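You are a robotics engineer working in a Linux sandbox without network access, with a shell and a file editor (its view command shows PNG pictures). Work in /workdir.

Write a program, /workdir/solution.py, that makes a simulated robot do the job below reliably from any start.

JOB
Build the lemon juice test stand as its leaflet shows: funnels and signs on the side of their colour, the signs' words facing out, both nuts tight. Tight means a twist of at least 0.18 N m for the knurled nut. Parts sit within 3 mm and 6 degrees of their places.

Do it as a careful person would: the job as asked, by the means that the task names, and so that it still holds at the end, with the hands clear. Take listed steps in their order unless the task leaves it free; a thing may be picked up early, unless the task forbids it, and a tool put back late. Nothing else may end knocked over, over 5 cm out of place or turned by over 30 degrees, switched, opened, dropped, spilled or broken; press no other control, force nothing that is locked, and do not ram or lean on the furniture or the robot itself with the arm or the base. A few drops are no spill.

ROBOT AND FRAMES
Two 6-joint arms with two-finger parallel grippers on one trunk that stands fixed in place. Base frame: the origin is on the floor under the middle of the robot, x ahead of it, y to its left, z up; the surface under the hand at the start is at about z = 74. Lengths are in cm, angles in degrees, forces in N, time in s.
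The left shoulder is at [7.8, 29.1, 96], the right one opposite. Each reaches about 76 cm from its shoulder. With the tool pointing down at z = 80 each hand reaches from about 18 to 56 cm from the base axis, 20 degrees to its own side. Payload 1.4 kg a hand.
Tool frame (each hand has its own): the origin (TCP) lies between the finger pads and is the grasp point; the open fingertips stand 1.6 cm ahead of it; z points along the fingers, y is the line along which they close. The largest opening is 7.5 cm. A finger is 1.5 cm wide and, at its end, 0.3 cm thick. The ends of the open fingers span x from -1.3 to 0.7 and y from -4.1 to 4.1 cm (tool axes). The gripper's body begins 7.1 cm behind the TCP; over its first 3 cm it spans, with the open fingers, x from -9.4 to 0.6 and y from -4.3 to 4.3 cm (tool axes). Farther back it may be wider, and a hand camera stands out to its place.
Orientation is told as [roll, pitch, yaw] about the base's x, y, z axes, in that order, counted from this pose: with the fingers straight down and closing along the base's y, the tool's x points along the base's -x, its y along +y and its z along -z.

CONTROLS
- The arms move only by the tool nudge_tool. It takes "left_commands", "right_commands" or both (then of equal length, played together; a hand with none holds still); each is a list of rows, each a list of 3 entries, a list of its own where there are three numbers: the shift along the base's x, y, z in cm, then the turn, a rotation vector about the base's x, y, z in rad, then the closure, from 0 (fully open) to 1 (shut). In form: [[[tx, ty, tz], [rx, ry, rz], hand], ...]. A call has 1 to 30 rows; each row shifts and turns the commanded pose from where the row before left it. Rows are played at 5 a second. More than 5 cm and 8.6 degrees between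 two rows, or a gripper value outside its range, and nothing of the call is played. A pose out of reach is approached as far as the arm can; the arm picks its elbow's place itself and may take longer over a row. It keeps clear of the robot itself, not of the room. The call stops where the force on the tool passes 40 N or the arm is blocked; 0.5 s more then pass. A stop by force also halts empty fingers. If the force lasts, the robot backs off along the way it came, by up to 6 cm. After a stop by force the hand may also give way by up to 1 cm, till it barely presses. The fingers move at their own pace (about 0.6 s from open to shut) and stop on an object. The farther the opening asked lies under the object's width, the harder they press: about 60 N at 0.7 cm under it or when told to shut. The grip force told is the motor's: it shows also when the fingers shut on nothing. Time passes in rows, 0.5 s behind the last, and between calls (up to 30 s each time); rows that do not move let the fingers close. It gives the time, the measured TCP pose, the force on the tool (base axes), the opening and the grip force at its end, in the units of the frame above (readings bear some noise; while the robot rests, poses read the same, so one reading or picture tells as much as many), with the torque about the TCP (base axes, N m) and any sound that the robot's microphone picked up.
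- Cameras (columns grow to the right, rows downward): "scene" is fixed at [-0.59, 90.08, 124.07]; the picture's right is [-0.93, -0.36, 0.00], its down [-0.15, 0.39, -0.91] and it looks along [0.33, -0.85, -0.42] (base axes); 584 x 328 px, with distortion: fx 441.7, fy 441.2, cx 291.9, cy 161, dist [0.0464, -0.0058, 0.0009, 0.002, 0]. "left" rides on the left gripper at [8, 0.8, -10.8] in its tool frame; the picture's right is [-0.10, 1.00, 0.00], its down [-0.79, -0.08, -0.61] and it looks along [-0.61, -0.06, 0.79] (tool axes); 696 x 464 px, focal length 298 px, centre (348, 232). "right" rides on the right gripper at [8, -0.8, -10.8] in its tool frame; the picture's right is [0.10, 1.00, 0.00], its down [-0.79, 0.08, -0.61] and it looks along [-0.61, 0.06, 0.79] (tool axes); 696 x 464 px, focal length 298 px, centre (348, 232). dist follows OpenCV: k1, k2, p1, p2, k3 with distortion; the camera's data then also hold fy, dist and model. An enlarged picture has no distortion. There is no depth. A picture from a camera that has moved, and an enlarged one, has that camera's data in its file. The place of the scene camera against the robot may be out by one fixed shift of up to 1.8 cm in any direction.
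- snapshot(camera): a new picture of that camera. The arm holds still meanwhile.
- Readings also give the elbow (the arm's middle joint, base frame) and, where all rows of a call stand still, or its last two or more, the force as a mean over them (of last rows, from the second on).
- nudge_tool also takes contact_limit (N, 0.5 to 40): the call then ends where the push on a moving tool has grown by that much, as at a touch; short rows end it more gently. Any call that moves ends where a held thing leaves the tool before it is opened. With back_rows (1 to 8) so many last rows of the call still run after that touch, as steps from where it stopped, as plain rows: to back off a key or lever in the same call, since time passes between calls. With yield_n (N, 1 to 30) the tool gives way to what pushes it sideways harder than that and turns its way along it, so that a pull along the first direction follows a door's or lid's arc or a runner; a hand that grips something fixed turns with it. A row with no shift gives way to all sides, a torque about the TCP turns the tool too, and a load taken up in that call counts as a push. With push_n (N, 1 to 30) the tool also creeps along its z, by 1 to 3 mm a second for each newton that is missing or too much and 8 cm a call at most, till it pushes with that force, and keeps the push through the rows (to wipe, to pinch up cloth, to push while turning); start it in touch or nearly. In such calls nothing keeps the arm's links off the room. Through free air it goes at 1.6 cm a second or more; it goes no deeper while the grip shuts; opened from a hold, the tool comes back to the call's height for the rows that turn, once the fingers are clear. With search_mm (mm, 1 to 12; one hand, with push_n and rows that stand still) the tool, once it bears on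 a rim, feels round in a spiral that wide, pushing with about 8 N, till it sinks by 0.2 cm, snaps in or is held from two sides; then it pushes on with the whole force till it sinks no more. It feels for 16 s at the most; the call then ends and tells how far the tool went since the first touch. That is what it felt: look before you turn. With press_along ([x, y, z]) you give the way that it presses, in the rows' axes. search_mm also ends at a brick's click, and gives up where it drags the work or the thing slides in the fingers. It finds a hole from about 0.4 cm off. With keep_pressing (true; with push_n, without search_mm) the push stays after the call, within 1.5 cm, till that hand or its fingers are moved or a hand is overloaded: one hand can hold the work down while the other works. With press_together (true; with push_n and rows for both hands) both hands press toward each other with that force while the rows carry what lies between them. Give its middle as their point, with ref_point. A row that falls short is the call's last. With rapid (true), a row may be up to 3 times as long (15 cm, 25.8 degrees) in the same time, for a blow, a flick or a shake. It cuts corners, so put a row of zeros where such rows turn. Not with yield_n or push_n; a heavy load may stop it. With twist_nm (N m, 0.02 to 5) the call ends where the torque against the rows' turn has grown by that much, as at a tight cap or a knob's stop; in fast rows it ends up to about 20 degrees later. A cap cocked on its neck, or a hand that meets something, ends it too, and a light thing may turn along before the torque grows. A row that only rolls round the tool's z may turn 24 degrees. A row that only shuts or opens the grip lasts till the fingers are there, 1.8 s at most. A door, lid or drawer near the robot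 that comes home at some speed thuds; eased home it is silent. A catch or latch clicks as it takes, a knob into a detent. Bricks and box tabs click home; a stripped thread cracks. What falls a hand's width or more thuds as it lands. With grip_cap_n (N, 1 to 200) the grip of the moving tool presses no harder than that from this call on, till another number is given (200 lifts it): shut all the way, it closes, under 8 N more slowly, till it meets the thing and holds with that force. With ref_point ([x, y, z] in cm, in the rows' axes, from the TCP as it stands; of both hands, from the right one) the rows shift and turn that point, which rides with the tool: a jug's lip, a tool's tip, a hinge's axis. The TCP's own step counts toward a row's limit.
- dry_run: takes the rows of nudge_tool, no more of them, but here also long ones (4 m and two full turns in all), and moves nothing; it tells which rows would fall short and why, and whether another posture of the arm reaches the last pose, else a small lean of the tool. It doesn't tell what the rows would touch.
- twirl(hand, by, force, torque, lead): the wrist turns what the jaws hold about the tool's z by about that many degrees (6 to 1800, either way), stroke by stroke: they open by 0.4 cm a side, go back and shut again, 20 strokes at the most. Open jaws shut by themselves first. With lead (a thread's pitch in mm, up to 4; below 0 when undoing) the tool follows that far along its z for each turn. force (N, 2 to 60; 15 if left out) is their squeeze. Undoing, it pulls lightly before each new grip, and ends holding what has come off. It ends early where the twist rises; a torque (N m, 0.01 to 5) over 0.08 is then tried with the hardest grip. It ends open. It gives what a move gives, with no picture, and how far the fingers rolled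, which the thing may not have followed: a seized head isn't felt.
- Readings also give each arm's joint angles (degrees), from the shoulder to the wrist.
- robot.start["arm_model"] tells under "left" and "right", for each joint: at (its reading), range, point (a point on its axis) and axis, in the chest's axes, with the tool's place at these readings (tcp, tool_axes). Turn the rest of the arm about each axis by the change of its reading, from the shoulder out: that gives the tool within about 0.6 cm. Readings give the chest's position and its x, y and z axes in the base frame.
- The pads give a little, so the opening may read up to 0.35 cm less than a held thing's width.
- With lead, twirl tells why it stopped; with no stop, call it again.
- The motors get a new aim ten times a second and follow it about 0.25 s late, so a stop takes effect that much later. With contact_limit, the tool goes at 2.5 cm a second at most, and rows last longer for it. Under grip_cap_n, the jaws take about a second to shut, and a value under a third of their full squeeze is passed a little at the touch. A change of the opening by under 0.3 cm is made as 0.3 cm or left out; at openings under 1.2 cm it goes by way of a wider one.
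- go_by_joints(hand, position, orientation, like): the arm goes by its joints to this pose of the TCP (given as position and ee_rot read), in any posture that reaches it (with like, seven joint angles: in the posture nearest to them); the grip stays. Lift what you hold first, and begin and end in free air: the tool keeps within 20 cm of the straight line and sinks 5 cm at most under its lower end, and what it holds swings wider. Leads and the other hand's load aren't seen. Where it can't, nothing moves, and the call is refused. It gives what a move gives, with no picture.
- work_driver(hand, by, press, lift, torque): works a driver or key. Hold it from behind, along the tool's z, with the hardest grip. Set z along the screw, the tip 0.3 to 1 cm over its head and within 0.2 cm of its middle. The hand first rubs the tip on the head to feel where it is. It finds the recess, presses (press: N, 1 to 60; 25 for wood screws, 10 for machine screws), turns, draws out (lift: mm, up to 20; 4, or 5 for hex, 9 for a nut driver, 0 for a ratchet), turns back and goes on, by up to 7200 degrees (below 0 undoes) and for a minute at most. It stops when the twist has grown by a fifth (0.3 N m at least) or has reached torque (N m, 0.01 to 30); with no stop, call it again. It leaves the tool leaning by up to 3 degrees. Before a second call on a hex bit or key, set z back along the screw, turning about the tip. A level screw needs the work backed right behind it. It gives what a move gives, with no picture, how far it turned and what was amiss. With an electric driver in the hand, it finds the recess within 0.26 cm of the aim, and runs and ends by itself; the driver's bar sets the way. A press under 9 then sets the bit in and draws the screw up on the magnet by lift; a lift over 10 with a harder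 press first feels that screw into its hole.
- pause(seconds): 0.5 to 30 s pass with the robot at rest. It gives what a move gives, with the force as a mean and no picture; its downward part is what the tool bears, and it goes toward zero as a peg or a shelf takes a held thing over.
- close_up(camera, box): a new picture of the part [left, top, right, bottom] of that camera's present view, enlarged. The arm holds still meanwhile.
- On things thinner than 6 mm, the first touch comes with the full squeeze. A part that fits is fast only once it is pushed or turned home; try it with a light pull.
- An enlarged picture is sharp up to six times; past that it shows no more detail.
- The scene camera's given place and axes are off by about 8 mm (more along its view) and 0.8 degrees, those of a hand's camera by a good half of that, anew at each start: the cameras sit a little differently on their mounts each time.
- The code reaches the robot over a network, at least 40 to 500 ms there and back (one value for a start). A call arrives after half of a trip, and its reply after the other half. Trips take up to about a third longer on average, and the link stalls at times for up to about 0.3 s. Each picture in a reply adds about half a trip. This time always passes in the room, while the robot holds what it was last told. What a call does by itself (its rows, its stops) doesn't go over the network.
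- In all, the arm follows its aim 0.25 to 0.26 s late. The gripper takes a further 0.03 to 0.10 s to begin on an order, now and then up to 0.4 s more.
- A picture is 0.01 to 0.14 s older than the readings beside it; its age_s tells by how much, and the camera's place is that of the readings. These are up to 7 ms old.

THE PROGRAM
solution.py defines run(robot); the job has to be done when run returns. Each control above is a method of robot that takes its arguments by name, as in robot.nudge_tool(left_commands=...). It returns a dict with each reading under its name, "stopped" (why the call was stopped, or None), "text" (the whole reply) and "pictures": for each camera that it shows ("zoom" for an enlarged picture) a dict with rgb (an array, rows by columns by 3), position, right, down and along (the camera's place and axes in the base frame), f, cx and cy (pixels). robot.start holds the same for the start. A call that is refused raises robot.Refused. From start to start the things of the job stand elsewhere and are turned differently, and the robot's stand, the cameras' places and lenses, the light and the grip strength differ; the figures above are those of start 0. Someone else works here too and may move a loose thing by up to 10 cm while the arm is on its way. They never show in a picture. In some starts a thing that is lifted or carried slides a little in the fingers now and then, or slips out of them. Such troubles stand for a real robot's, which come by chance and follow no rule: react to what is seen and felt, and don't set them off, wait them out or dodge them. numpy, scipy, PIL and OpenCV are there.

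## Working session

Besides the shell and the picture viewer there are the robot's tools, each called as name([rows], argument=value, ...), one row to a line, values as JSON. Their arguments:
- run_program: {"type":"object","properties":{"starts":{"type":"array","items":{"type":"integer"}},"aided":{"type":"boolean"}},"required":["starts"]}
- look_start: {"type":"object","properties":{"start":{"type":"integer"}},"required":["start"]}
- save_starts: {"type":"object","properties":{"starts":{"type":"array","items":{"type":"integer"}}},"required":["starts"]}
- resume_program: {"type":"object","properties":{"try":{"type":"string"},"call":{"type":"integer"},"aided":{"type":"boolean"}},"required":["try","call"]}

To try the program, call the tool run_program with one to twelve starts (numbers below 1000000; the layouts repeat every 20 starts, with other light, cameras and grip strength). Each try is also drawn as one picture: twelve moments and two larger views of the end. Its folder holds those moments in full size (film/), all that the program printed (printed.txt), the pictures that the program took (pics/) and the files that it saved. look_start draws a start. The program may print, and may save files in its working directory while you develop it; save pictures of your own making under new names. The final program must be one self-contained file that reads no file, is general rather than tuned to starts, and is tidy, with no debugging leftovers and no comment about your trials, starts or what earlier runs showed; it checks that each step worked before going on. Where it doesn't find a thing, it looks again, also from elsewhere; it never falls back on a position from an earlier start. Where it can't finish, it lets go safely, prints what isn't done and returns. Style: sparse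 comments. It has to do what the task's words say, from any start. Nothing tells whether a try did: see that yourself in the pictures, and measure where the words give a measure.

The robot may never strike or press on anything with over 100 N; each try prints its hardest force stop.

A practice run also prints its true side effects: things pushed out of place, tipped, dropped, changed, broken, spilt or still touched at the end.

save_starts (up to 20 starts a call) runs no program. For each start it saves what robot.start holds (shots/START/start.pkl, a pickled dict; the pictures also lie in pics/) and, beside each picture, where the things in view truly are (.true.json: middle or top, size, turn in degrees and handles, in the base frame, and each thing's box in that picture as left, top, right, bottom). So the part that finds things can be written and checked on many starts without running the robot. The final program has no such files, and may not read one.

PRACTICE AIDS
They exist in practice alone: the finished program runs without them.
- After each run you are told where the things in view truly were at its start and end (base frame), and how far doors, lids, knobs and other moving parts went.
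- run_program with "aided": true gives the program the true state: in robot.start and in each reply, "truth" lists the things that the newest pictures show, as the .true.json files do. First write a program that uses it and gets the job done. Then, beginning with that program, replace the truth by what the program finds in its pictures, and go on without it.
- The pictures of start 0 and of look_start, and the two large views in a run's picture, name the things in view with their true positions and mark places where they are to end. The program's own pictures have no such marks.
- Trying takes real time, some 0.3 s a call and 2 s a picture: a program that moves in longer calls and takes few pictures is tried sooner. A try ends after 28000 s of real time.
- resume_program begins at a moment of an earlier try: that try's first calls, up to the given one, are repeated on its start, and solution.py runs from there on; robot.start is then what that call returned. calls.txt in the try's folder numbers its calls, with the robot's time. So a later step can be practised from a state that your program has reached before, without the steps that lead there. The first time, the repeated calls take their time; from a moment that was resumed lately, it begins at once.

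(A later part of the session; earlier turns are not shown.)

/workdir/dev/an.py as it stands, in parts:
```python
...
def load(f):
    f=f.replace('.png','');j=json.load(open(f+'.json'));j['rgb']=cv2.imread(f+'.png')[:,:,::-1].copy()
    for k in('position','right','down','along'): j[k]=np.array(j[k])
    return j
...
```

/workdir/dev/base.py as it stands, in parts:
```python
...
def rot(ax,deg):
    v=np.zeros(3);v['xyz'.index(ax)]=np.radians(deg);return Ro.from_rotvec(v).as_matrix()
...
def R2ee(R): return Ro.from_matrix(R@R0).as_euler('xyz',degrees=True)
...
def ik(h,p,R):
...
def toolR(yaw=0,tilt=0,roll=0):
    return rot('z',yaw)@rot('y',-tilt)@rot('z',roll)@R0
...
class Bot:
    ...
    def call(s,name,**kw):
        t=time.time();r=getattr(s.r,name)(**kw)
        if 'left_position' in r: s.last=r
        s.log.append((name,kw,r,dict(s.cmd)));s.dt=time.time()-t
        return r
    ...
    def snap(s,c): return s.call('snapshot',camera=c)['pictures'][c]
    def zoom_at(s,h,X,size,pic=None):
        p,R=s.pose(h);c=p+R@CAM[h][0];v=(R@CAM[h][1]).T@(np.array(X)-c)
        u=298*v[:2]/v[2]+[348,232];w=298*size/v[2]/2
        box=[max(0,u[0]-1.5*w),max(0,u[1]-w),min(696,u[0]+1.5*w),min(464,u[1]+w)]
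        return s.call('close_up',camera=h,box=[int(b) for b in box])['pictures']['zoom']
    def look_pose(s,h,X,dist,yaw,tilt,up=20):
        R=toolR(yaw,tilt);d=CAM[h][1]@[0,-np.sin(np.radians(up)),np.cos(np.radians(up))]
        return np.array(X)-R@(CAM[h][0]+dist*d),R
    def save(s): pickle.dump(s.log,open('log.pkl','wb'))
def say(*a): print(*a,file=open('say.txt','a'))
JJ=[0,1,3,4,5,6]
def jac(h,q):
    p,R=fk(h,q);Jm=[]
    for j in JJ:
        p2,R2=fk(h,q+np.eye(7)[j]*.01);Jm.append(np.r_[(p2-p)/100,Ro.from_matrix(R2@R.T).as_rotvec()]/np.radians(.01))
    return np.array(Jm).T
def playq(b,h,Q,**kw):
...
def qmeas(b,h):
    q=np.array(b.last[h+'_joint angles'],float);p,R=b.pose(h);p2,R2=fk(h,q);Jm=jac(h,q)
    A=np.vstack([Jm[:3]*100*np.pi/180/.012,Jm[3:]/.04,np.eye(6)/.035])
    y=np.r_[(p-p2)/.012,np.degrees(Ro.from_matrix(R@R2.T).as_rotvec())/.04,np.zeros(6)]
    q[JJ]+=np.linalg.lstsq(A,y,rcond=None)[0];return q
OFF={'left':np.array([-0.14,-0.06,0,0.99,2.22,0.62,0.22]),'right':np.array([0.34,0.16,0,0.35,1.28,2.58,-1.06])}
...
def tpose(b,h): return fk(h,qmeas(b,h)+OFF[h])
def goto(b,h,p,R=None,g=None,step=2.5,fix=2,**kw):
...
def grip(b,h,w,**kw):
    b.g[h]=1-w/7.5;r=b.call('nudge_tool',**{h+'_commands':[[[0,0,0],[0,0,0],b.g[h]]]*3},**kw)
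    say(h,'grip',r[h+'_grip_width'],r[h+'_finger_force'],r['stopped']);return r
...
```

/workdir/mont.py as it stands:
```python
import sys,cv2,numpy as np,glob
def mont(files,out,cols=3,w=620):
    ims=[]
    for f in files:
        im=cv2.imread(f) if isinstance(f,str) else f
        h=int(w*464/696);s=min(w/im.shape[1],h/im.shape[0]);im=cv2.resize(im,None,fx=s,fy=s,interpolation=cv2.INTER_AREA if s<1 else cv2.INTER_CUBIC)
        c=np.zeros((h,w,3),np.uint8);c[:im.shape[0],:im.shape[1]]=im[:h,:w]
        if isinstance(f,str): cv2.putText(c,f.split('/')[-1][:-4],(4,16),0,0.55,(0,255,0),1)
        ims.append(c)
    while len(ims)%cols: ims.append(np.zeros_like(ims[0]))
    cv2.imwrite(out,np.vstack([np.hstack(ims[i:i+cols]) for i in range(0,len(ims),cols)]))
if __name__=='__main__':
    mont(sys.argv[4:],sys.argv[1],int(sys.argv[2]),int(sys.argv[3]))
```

```bash
cd /workdir; d=$(ls -d runs/* | tail -1); cut -c1-400 $d/say.txt; python3 mont.py v/a.png 5 390 $(ls $d/pics/*.png | tail -n +4)
```

```text
{'stopped': None, 'text': 'left hand would fall short: row 1 (row 1: joint 4 at its end (1 is at the shoulder); short by 40.2 cm and 0.0 degrees; no clear posture reaches the last pose from here)', 'left hand would fall short': 'row 1 (row 1: joint 4 at its end (1 is at the shoulder); short by 40.2 cm and 0.0 degrees; no clear posture reaches the last pose from here)', 'pictures': {}}
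left t 5.7 to [28. 30. 98.] err [ 0.32 -0.07  0.26] [ 0.1 -0.5 -0.2] F [4.1, -0.9, 2.8] w 7.5 0.0 None 2
right t 13.6 to [ 30. -22.  96.] err [ 0.01 -0.01  0.05] [ 0.1 -0.2 -0. ] F [1.0, 1.7, -1.6] w 7.5 0.1 None 2
left t 19.9 to [43.28 35.75 84.7 ] err [0.38 0.05 0.31] [ 0.1 -0.5 -0. ] F [3.3, -0.5, 1.6] w 7.5 0.0 None 2
left t 23.7 to [46.1 36.3 78.6] err [ 0.   -0.12 -0.03] [-0.   0.1 -0.1] F [-4.3, -1.5, 1.6] w 7.5 0.0 None 2
left grip 5.31 22.3 None
left t 28.8 to [46.1 36.3 83.6] err [ 0.13 -0.   -0.2 ] [0.2 0.1 0.1] F [-0.5, -0.9, -4.2] w 5.31 22.9 None 0
left t 36.4 to [30. 20. 96.] err [0.11 0.05 0.15] [-0.2 -0.1  0.1] F [3.0, -0.3, 2.9] w 5.31 22.5 None 2
left t 42.6 to [ 32.   2. 100.] err [ 0.05  0.17 -0.04] [0.4 0.1 0.1] F [-1.5, 2.5, -1.5] w 5.31 22.4 None 2
left t 49.1 to [ 32.   2. 100.] err [0.13 0.02 0.06] [-0.3  0.   0.3] F [0.4, 2.4, -1.1] w 5.31 22.7 None 2
left t 57.2 to [ 32.   2. 100.] err [-0.   -0.08 -0.11] [0.4 0.3 0.2] F [-5.3, 1.1, -3.3] w 5.31 22.4 None 1
left t 67.1 to [30. 20. 96.] err [ 0.08 -0.14  0.15] [-0.1 -0.  -0.2] F [3.2, -2.5, 1.0] w 5.31 22.4 None 2
left t 71.5 to [46.1 36.3 82.6] err [-0.07 -0.03 -0.06] [-0.3  0.4 -0. ] F [-4.2, -1.1, 0.5] w 5.31 22.8 None 1
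left t 76.8 to [46.1 36.3 78.7] err [ 0.25 -0.    0.75] [-0.1  0.  -0. ] F [-2.8, -0.3, 9.4] w 5.31 22.4 None 2
left grip 7.5 0.0 None
left t 80.8 to [43.28 35.75 86.7 ] err [ 0.3  -0.    0.09] [-0.1 -0.1  0.1] F [0.9, 0.6, -3.1] w 7.5 0.1 None 0
left t 82.7 to [48.85 35.99 87.83] err [0.01 0.03 0.03] [-0.2  0.2  0.2] F [-6.5, 0.3, -0.4] w 4.19 0.0 None 1
left t 85.0 to [52.  36.6 84. ] err [0.03 0.06 0.1 ] [-0.2  0.2  0.3] F [-6.0, -1.2, 0.8] w 3.9 0.0 None 1
left grip 1.6 36.9 None
left t 90.1 to [52.  36.6 92. ] err [-0.14 -0.17 -0.5 ] [-0.1  0.8 -0. ] F [-0.1, -0.5, -4.2] w 1.6 36.1 None 0
left t 95.1 to [ 32.  20. 104.] err [ 0.11  0.01 -0.02] [-0.2 -0.1  0.3] F [0.7, 0.3, -4.3] w 1.58 35.7 None 1
left t 101.3 to [ 34.   2. 108.] err [0.04 0.09 0.2 ] [-0.1 -0.   0.3] F [-1.6, 3.0, -3.9] w 1.58 35.7 None 2
left t 108.8 to [ 32.  20. 104.] err [-0.01 -0.09  0.18] [-0.1 -0.  -0.2] F [3.3, -1.2, 2.0] w 1.58 35.6 None 2
left t 116.2 to [52.  36.6 90. ] err [ 0.04 -0.3   0.04] [-0.2  0.3 -0.3] F [0.7, -0.3, 0.9] w 1.58 35.5 None 2
left t 122.9 to [52.  36.6 84.1] err [1.22 0.38 1.97] [ 0.6 -3.1  0.1] F [-0.5, -0.3, 6.4] w 1.57 35.2 None 2
left grip 3.97 0.3 None
left t 127.2 to [48.21 35.86 92.6 ] err [0.64 0.15 0.27] [-0.2 -0.6  0.2] F [2.1, 1.5, -3.0] w 3.97 0.0 None 0
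left t 136.5 to [30. 22. 96.] err [0.3  0.1  0.38] [ 0.2 -0.4  0.2] F [3.2, 0.7, 1.3] w 7.47 0.1 None 2
right t 145.3 to [ 37.1  -33.1   84.06] err [ 0.07 -0.06  0.03] [-0.1 -0.   0. ] F [2.1, -0.2, 0.2] w 7.5 0.0 None 2
right t 150.6 to [ 40.6 -33.1  76. ] err [ 0.07 -0.13  0.09] [-0.3 -0.2 -0.1] F [0.8, -1.0, 0.3] w 7.5 0.0 None 2
right grip 4.62 27.2 None
right t 156.5 to [ 40.6 -33.1  88. ] err [-0.18  0.08 -0.33] [ 0.2  0.6 -0.2] F [-0.3, -0.1, -4.8] w 4.62 26.8 None 0
right t 163.0 to [ 32. -20. 100.] err [-0.23  0.01 -0.03] [0.1 0.  0. ] F [-0.2, -0.1, -2.7] w 4.62 26.7 None 2
right t 170.7 to [ 32.   0. 101.] err [-0.16 -0.09 -0.38] [-0.4  0.6 -0. ] F [-0.6, -1.3, -2.5] w 4.62 26.9 None 2
right t 176.9 to [ 32.   0. 104.] err [ 0.05 -0.   -0.84] [-3.4  1.7 -0.3] F [0.1, 0.5, 2.5] w 4.62 26.6 None 2
right t 185.6 to [ 32. -20. 100.] err [-0.34  0.04 -0.43] [-1.2  2.5  0.2] F [2.1, 0.7, 1.2] w 4.62 26.6 None 2
right t 192.3 to [ 40.6 -33.1  82. ] err [-0.23  0.14 -0.14] [0.  2.5 0.2] F [4.7, -0.7, -0.9] w 4.62 27.2 None 2
right t 198.3 to [ 40.6 -33.1  76. ] err [-0.04  0.02  0.1 ] [-0.   1.9  0.1] F [3.2, -0.1, -1.0] w 4.62 26.6 None 2
right grip 7.5 0.0 None
right t 205.7 to [ 40.6 -33.1  92. ] err [-0.14  0.1  -0.36] [0.1 2.4 0.1] F [3.0, -0.4, -0.3] w 7.5 0.1 None 2
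```

View /workdir/v/a.png

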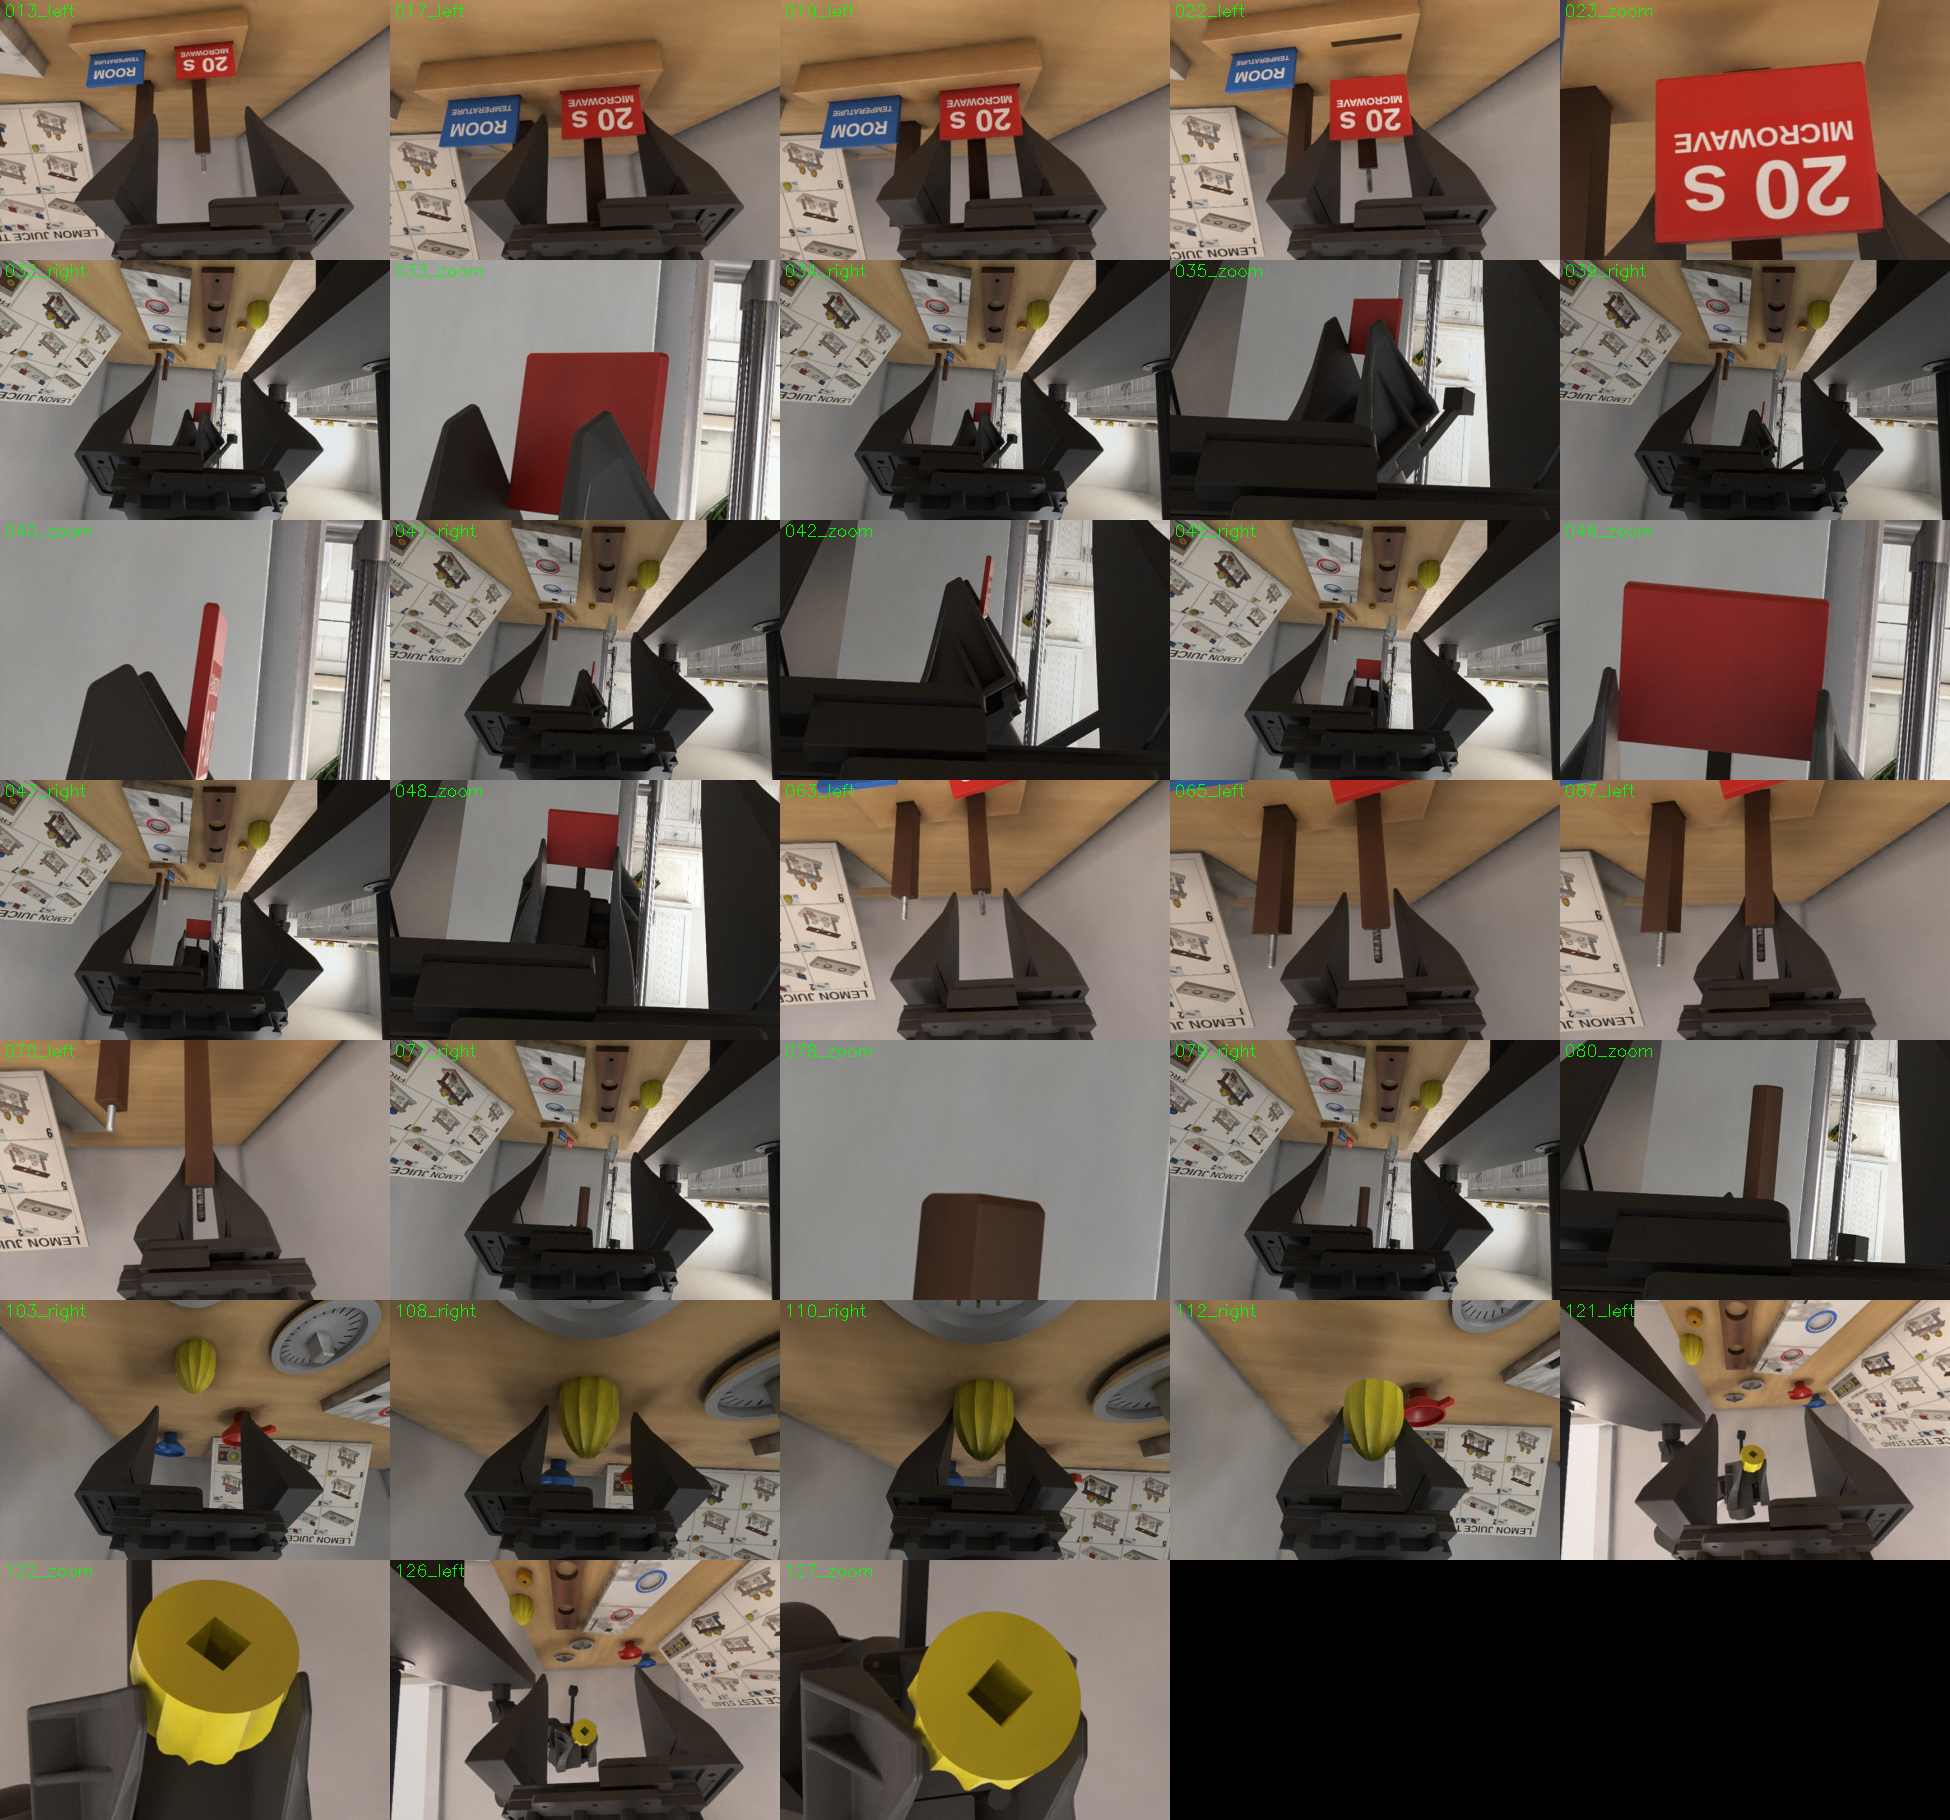

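```bash
cd /workdir; cat > dev/e6.py <<'E'
def run(robot):
    np.set_printoptions(precision=2,suppress=True,linewidth=200)
    b=Bot(robot)
    try:
        L,Rr='left','right'
        goto(b,L,[28,30,98],toolR())
        goto(b,Rr,[30,-20,100],toolR(80,60))
        S=np.array([36,8,92.])
        goto(b,L,S,toolR(-5,0));b.zoom_at(Rr,S+[0,0,8],26);b.zoom_at(Rr,S+[0,0,2],9)
        goto(b,L,S,toolR(-95,0));b.zoom_at(Rr,S+[0,0,8],26);b.zoom_at(Rr,S+[0,0,2],9)
        grip(b,L,0);b.zoom_at(Rr,S+[0,0,8],26);b.zoom_at(Rr,S+[0,0,2],9)
        goto(b,L,S,toolR(80,0));b.zoom_at(Rr,S+[0,0,8],26)
        goto(b,Rr,[25,-35,100],toolR(0,0))
        goto(b,L,[32,22,92],toolR(0,0))
        for w in(0,1.8,3,5,7.5):
            grip(b,L,w);b.snap(L);b.call('close_up',camera=L,box=[230,150,470,310])
        # drag the slab by its ring
        R=toolR(-11,10);c=np.array([44,4,0])+rot('z',-101)@[0,1,0]
        goto(b,L,c+[0,0,84],R,g=0);b.snap(L)
        goto(b,L,c+[-.1,-.0,77.2],R);b.snap(L)
        for k in range(2): pass
        goto(b,L,c+[0,0,84],R,g=0)
        c=np.array([44,4,0])+rot('z',-101)@[-5.2,1,0];R=toolR(-11,0)
        goto(b,L,c+[-.3,.6,82],R,g=1);goto(b,L,c+[-.3,.6,77.6],R);b.snap(L)
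        p,Rc=b.cmd[L]
        for k in range(8):
            q=qmeas(b,L);F=np.r_[2.5*(k+1),0,-1,0,0,0];dq=np.zeros(7);dq[JJ]=np.degrees(jac(L,q).T@F/np.array([80,80,80,10,10,10]))
            playq(b,L,[ik(L,c+[-.3+1.5+.3*k,.6,77.6],R)-OFF[L]+dq]*2);say(k,tpose(b,L)[0],R2ee(tpose(b,L)[1]),b.last['left_contact_force'],b.last['stopped'])
        b.snap(L)
    finally: b.save()
E
cat dev/base.py dev/e6.py > solution.py
```

```text
(no output)
```

run_program(starts=[0])

```text
start 0: the program ran to its end; ended at 115 s after 73 calls; force stops 0; side effects: none; picture: runs/010_start0/film.png
truly, at the start (base frame, cm): marble slab middle [44.0, 4.0, 75.1], turned -101.0 degrees; funnel bridge middle [30.9, 4.5, 74.6], turned -90.0 degrees; square post middle [52.0, 36.6, 81.4], turned -79.0 degrees; test glass middle [27.8, 44.2, 77.8], turned -43.0 degrees; blue sign middle [47.8, 27.7, 77.7], turned -79.0 degrees; blue funnel middle [66.7, -37.2, 76.7], turned -74.0 degrees; pip sieve middle [36.3, -21.1, 75.6], turned 177.0 degrees; reamer cone middle [21.5, 0.7, 76.7], turned 163.0 degrees; square post middle [53.3, 29.5, 81.4], turned -79.0 degrees; test glass middle [27.2, 35.1, 77.8], turned 159.0 degrees; red sign middle [46.1, 36.3, 77.7], turned -79.0 degrees; red funnel middle [53.4, -21.8, 76.7], turned -118.0 degrees; pip sieve middle [30.1, -34.3, 75.6], turned -23.0 degrees; reamer cone middle [40.6, -33.1, 76.7], turned -130.0 degrees; knurled nut middle [35.6, 23.3, 74.8], turned -103.0 degrees; knurled nut middle [23.8, 7.9, 74.8], turned 1.0 degrees
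truly, at the end (base frame, cm): marble slab middle [44.0, 4.0, 75.1], turned -101.0 degrees; funnel bridge middle [30.9, 4.5, 74.6], turned -90.0 degrees; square post middle [52.0, 36.6, 81.4], turned -79.0 degrees; test glass middle [27.8, 44.2, 77.8], turned -43.0 degrees; blue sign middle [47.8, 27.7, 77.7], turned -79.0 degrees; blue funnel middle [66.7, -37.2, 76.7], turned -74.0 degrees; pip sieve middle [36.3, -21.1, 75.6], turned 177.0 degrees; reamer cone middle [21.5, 0.7, 76.7], turned 163.0 degrees; square post middle [53.3, 29.5, 81.4], turned -79.0 degrees; test glass middle [27.2, 35.1, 77.8], turned 159.0 degrees; red sign middle [46.1, 36.3, 77.7], turned -79.0 degrees; red funnel middle [53.4, -21.8, 76.7], turned -118.0 degrees; pip sieve middle [30.1, -34.3, 75.6], turned -23.0 degrees; reamer cone middle [40.6, -33.1, 76.7], turned -130.0 degrees; knurled nut middle [35.6, 23.3, 74.8], turned -103.0 degrees; knurled nut middle [23.8, 7.9, 74.8], turned 1.0 degrees
```

```bash
cd /workdir; d=$(ls -d runs/* | tail -1); tail -n 12 $d/say.txt; python3 mont.py v/a.png 4 490 $(ls $d/pics/*.png | tail -n +4 | sed '8d;10d;12d;14d;16d')
```

```text
left t 91.5 to [44.88  3.81 77.2 ] err [ 0.11 -0.07  0.62] [-0.4 -0.2  0.2] F [-0.7, 0.6, 5.2] w 7.5 0.1 None 2
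left t 96.4 to [44.98  3.81 84.  ] err [-0.08  0.04 -0.65] [0.1 0.6 0.1] F [7.9, -5.2, -1.1] w 7.5 0.1 None 2
left t 101.0 to [45.67  9.51 82.  ] err [ 0.11 -0.13  0.39] [-0.3 -0.6 -0.2] F [-7.9, 3.6, 0.0] w 0.0 41.2 None 2
left t 105.4 to [45.67  9.51 77.6 ] err [ 0.03 -0.05  0.01] [-0. -0.  0.] F [1.2, -1.1, 0.9] w 0.0 41.1 None 2
0 [49.58  8.52 78.84] [ -1.34  -5.92 -10.06] [-7.5, 1.9, 0.9] None
1 [50.19  8.71 78.85] [-1.02 -6.7  -9.95] [-10.5, 4.4, -0.2] None
2 [52.31  8.82 79.29] [ -0.98 -10.78  -9.33] [-9.0, 3.2, 0.9] None
3 [54.36  8.81 79.59] [ -0.92 -14.48  -8.77] [-11.5, 3.8, 0.2] None
4 [56.5   8.69 80.15] [ -1.16 -18.49  -8.28] [-11.4, 3.6, 0.4] None
5 [58.33  8.59 80.88] [ -1.16 -22.26  -7.93] [-11.5, 4.6, 0.5] None
6 [60.05  8.72 81.21] [ -1.37 -25.46  -7.09] [-9.8, 3.6, 0.1] None
7 [61.62  8.9  81.85] [ -1.68 -28.58  -6.24] [-11.6, 3.8, -0.2] None
```

View /workdir/v/a.png

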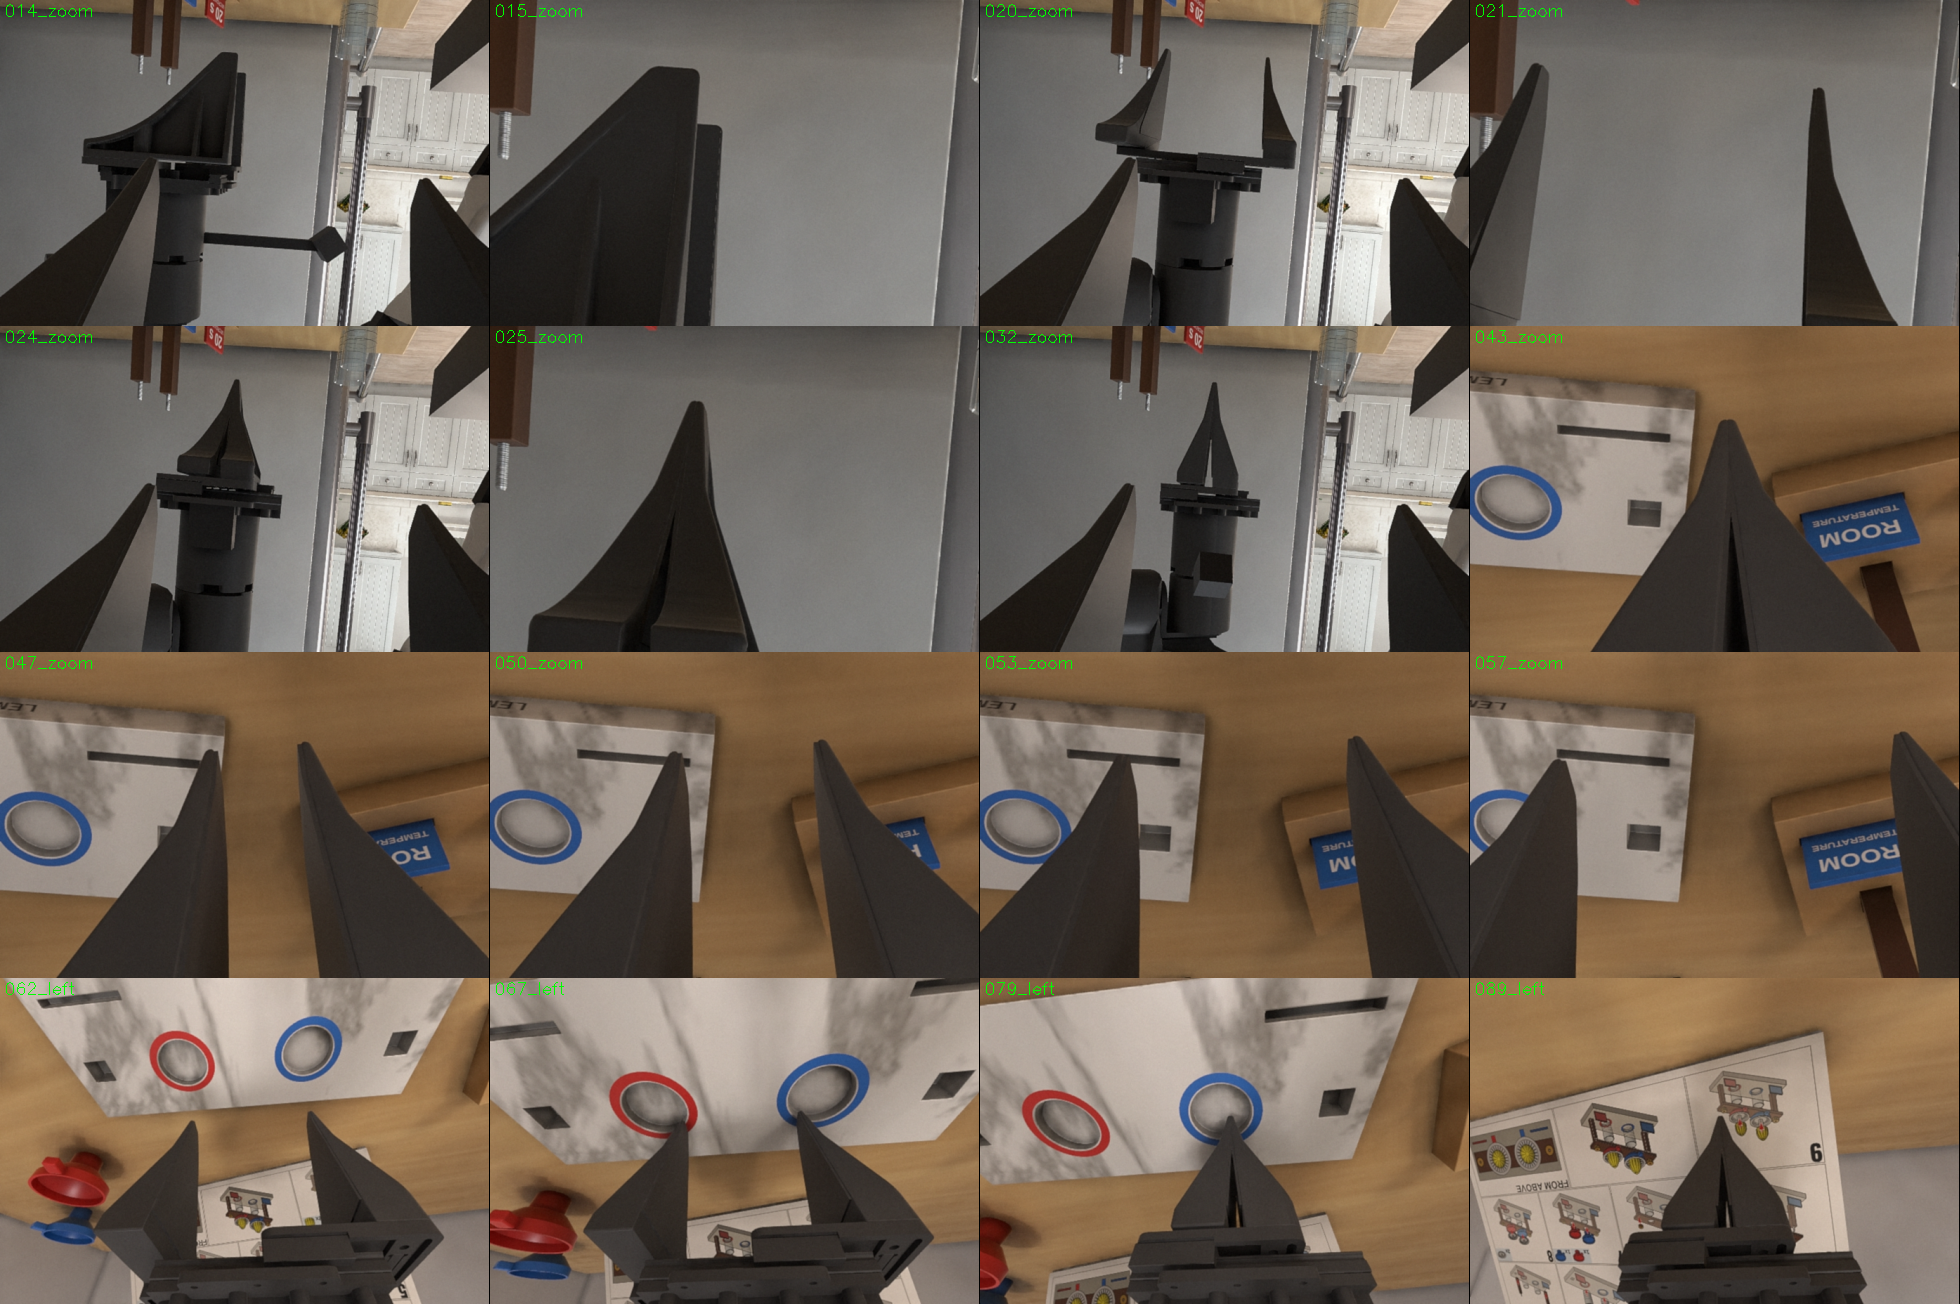

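```bash
cd /workdir; cat > dev/e7.py <<'E'
def run(robot):
    np.set_printoptions(precision=2,suppress=True,linewidth=200)
    b=Bot(robot)
    OFF['left']=OFF['left']*1
    def show(h,X,size):
        o='left' if h=='right' else 'right';b.zoom_at(o,X,size)
    try:
        L,Rr='left','right'
        goto(b,L,[32,24,100],toolR(-85,55),fix=0)
        S=np.array([32,-2,101.])
        def back(P,R,w): goto(b,Rr,[32,-20,100],toolR(30,30),fix=0);goto(b,Rr,P+[0,0,6],R);goto(b,Rr,P,R,step=1,fix=0);grip(b,Rr,w);goto(b,Rr,P+[0,0,14],R,fix=0)
        # sieve by its peg
        R=toolR(-3,20);P=np.array([36.1,-21.1,76.9])
        goto(b,Rr,P+[0,0,7],R,g=.5);goto(b,Rr,P,R);b.snap(Rr);grip(b,Rr,0,grip_cap_n=30)
        goto(b,Rr,P+[0,0,14],R,fix=0);b.snap(Rr)
        goto(b,Rr,S,toolR(70,20));show(Rr,S-[0,0,1.5],8)
        goto(b,Rr,S,toolR(70,60));show(Rr,S-[0,0,1],9);back(P,R,4)
        # funnel by its tab
        a=np.radians(-118-90);R=toolR(-28,30);P=np.array([53.4,-21.8,79.2])+4.3*np.array([np.cos(a),np.sin(a),0])
        goto(b,Rr,P+[0,0,6],R,g=.5);b.snap(Rr);goto(b,Rr,P,R);b.snap(Rr);grip(b,Rr,0,grip_cap_n=40)
        goto(b,Rr,P+[0,0,12],R,fix=0);b.snap(Rr);goto(b,Rr,[32,-20,100],toolR(30,30),fix=0)
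        goto(b,Rr,S,toolR(0,30));show(Rr,S+[4,0,-2],9);back(P,R,4)
        goto(b,Rr,[32,-22,100],toolR(85,55),fix=0)
        def backl(P,R,w): goto(b,L,[30,20,100],toolR(-30,20),fix=0);goto(b,L,P+[0,0,6],R);goto(b,L,P,R,step=1,fix=0);grip(b,L,w);goto(b,L,P+[0,0,14],R,fix=0)
        S=np.array([32,2,101.])
        R=toolR(0,10);P=np.array([27.1,35.7,80.6])
        goto(b,L,P+[0,0,10],R,g=0);b.snap(L);goto(b,L,P,R);b.snap(L);grip(b,L,0,grip_cap_n=20)
        goto(b,L,P+[0,0,14],R,fix=0);b.snap(L);goto(b,L,S+[0,0,2],toolR(-60,10));show(L,S-[0,0,1],10);backl(P,R,7.5)
        R=toolR(0,10);P=np.array([35.5,23.9,76.0])
        goto(b,L,P+[0,0,7],R,g=.3);b.snap(L);goto(b,L,P,R);b.snap(L);grip(b,L,0,grip_cap_n=20)
        goto(b,L,P+[0,0,14],R,fix=0);b.snap(L);goto(b,L,S,toolR(-90,45));show(L,S,5);backl(P,R,5)
        for yaw,tilt in((0,0),(-30,10)):
            p,R=b.look_pose(L,[30.9,4.5,75.2],30,yaw,tilt,12);goto(b,L,p,R,g=0);b.snap(L);b.zoom_at(L,[30.9,4.5,75.2],24)
        p,R=b.look_pose(L,[52,33,81],30,10,40,12);goto(b,L,p,R);b.zoom_at(L,[52,33,81],19)
    finally: b.save()
E
cat dev/base.py dev/e7.py > solution.py
```

```text
(no output)
```

run_program(starts=[0])

```text
start 0: the program crashed; ended at 181 s after 84 calls; force stops 0; side effects: jt glass1 is still touched; picture: runs/011_start0/film.png
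truly, at the start (base frame, cm): marble slab middle [44.0, 4.0, 75.1], turned -101.0 degrees; funnel bridge middle [30.9, 4.5, 74.6], turned -90.0 degrees; square post middle [52.0, 36.6, 81.4], turned -79.0 degrees; test glass middle [27.8, 44.2, 77.8], turned -43.0 degrees; blue sign middle [47.8, 27.7, 77.7], turned -79.0 degrees; blue funnel middle [66.7, -37.2, 76.7], turned -74.0 degrees; pip sieve middle [36.3, -21.1, 75.6], turned 177.0 degrees; reamer cone middle [21.5, 0.7, 76.7], turned 163.0 degrees; square post middle [53.3, 29.5, 81.4], turned -79.0 degrees; test glass middle [27.2, 35.1, 77.8], turned 159.0 degrees; red sign middle [46.1, 36.3, 77.7], turned -79.0 degrees; red funnel middle [53.4, -21.8, 76.7], turned -118.0 degrees; pip sieve middle [30.1, -34.3, 75.6], turned -23.0 degrees; reamer cone middle [40.6, -33.1, 76.7], turned -130.0 degrees; knurled nut middle [35.6, 23.3, 74.8], turned -103.0 degrees; knurled nut middle [23.8, 7.9, 74.8], turned 1.0 degrees
truly, at the end (base frame, cm): marble slab middle [44.0, 4.0, 75.1], turned -101.0 degrees; funnel bridge middle [30.9, 4.5, 74.6], turned -90.0 degrees; square post middle [52.0, 36.6, 81.4], turned -79.0 degrees; test glass middle [27.8, 44.2, 77.8], turned -43.0 degrees; blue sign middle [47.8, 27.7, 77.7], turned -79.0 degrees; blue funnel middle [66.7, -37.2, 76.7], turned -74.0 degrees; pip sieve middle [42.5, -19.3, 75.6], turned 175.0 degrees; reamer cone middle [21.5, 0.7, 76.7], turned 163.0 degrees; square post middle [53.3, 29.5, 81.4], turned -79.0 degrees; test glass middle [40.4, 23.0, 78.0], turned -178.0 degrees; red sign middle [46.1, 36.3, 77.7], turned -79.0 degrees; red funnel middle [57.1, -21.8, 76.4], turned -81.0 degrees; pip sieve middle [30.1, -34.3, 75.6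], turned -23.0 degrees; reamer cone middle [40.6, -33.1, 76.7], turned -130.0 degrees; knurled nut middle [36.8, 23.3, 75.2], turned -106.0 degrees; knurled nut middle [23.8, 7.9, 74.8], turned 1.0 degrees
Traceback (most recent call last):
  File "solution.py", line 146, in run
    goto(b,L,P+[0,0,14],R,fix=0);b.snap(L);goto(b,L,S,toolR(-90,45));show(L,S,5);backl(P,R,5)
    ~~~~^^^^^^^^^^^^^^^^^^^^^^^^
  File "solution.py", line 105, in goto
    r=playq(b,h,Q,**kw)
  File "solution.py", line 81, in playq
    r=b.call('nudge_tool',**{h+'_commands':rows[i:i+30]},**kw)
  File "solution.py", line 41, in call
    t=time.time();r=getattr(s.r,name)(**kw)
                    ~~~~~~~~~~~~~~~~~^^^^^^
Refused: row 1 steps farther than a row can; nothing moved
```

```bash
cd /workdir; d=$(ls -d runs/* | tail -1); grep grip $d/say.txt; python3 mont.py v/a.png 4 490 $(ls $d/pics/*.png | tail -n +4)
```

```text
right grip 1.23 26.0 None
right grip 3.98 0.0 None
right grip 0.0 10.6 None
right grip 4.0 0.0 None
left grip 1.34 0.2 stopped in row 1 (left hand): the held thing left the tool; the commanded pose is now the measured one
left grip 0.21 0.0 None
left grip 0.0 0.0 None
```

View /workdir/v/a.png

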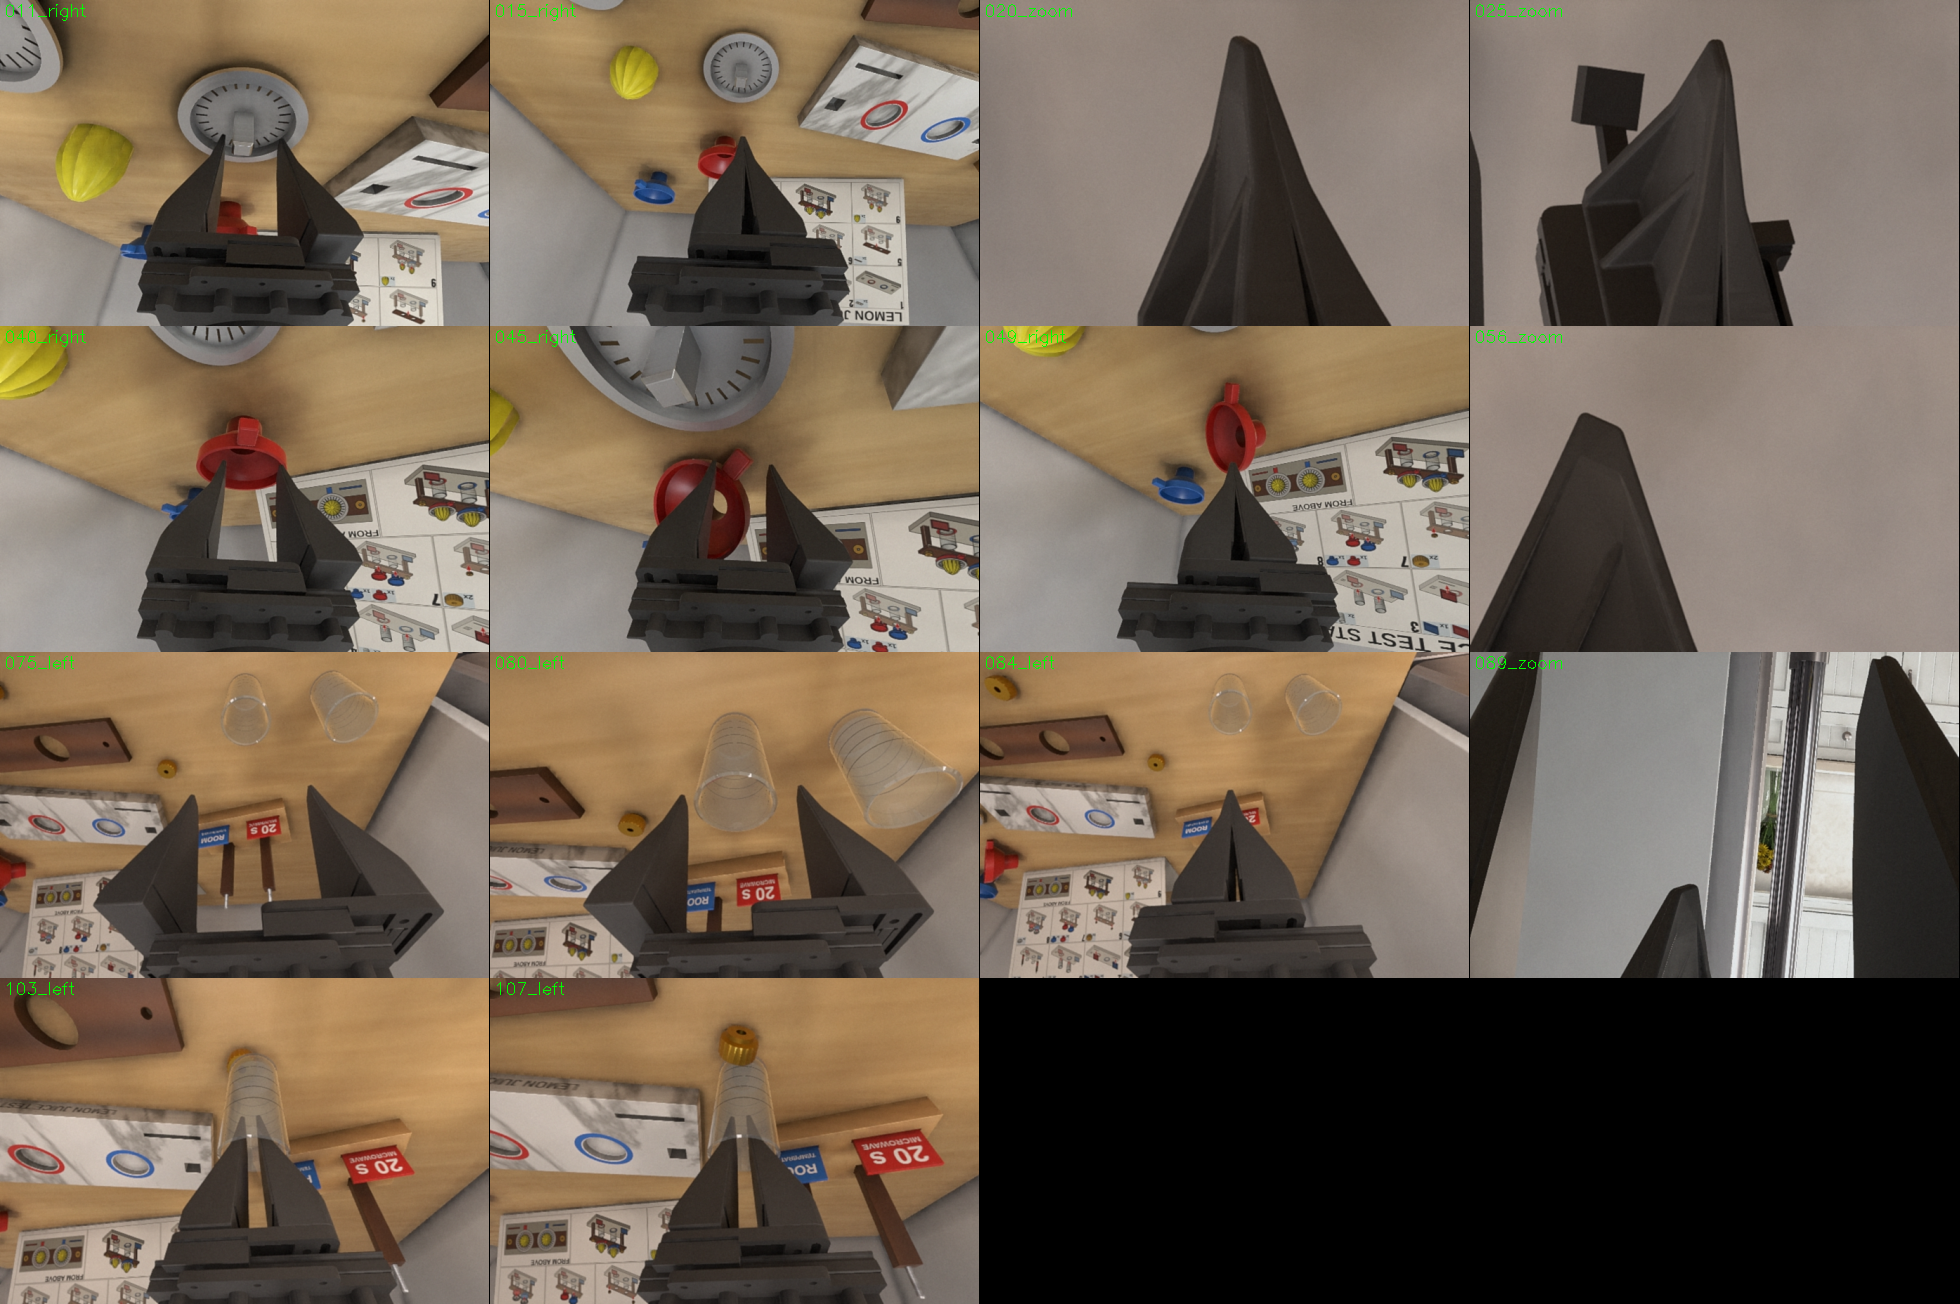

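```bash
cd /workdir; python3 -c "
from dev.an import *
d='runs/010_start0/pics/'
ims=[load(d+n)['rgb'][:,:,::-1] for n in('015_zoom','057_zoom','043_zoom','014_zoom')]
ims=[cv2.resize((255*(i/255.)**.6).astype(np.uint8),(975,650),interpolation=cv2.INTER_CUBIC) for i in ims]
cv2.imwrite('v/a.png',np.vstack([np.hstack(ims[:2]),np.hstack(ims[2:])]))
for n in('015_zoom','057_zoom','043_zoom','014_zoom'): p=load(d+n);print(p['rgb'].shape,p['f'],p['cx'],p['cy'],p['position'])
"
```

```text
(464, 696, 3) 2066.8 424.2 824.1 [ 28.88 -32.84  98.3 ]
(464, 696, 3) 865.5 342.2 237.8 [ 24.88  22.43 102.55]
(464, 696, 3) 865.5 342.2 237.8 [ 24.91  22.37 102.62]
(464, 696, 3) 734.0 383.7 332.8 [ 28.88 -32.84  98.3 ]
```

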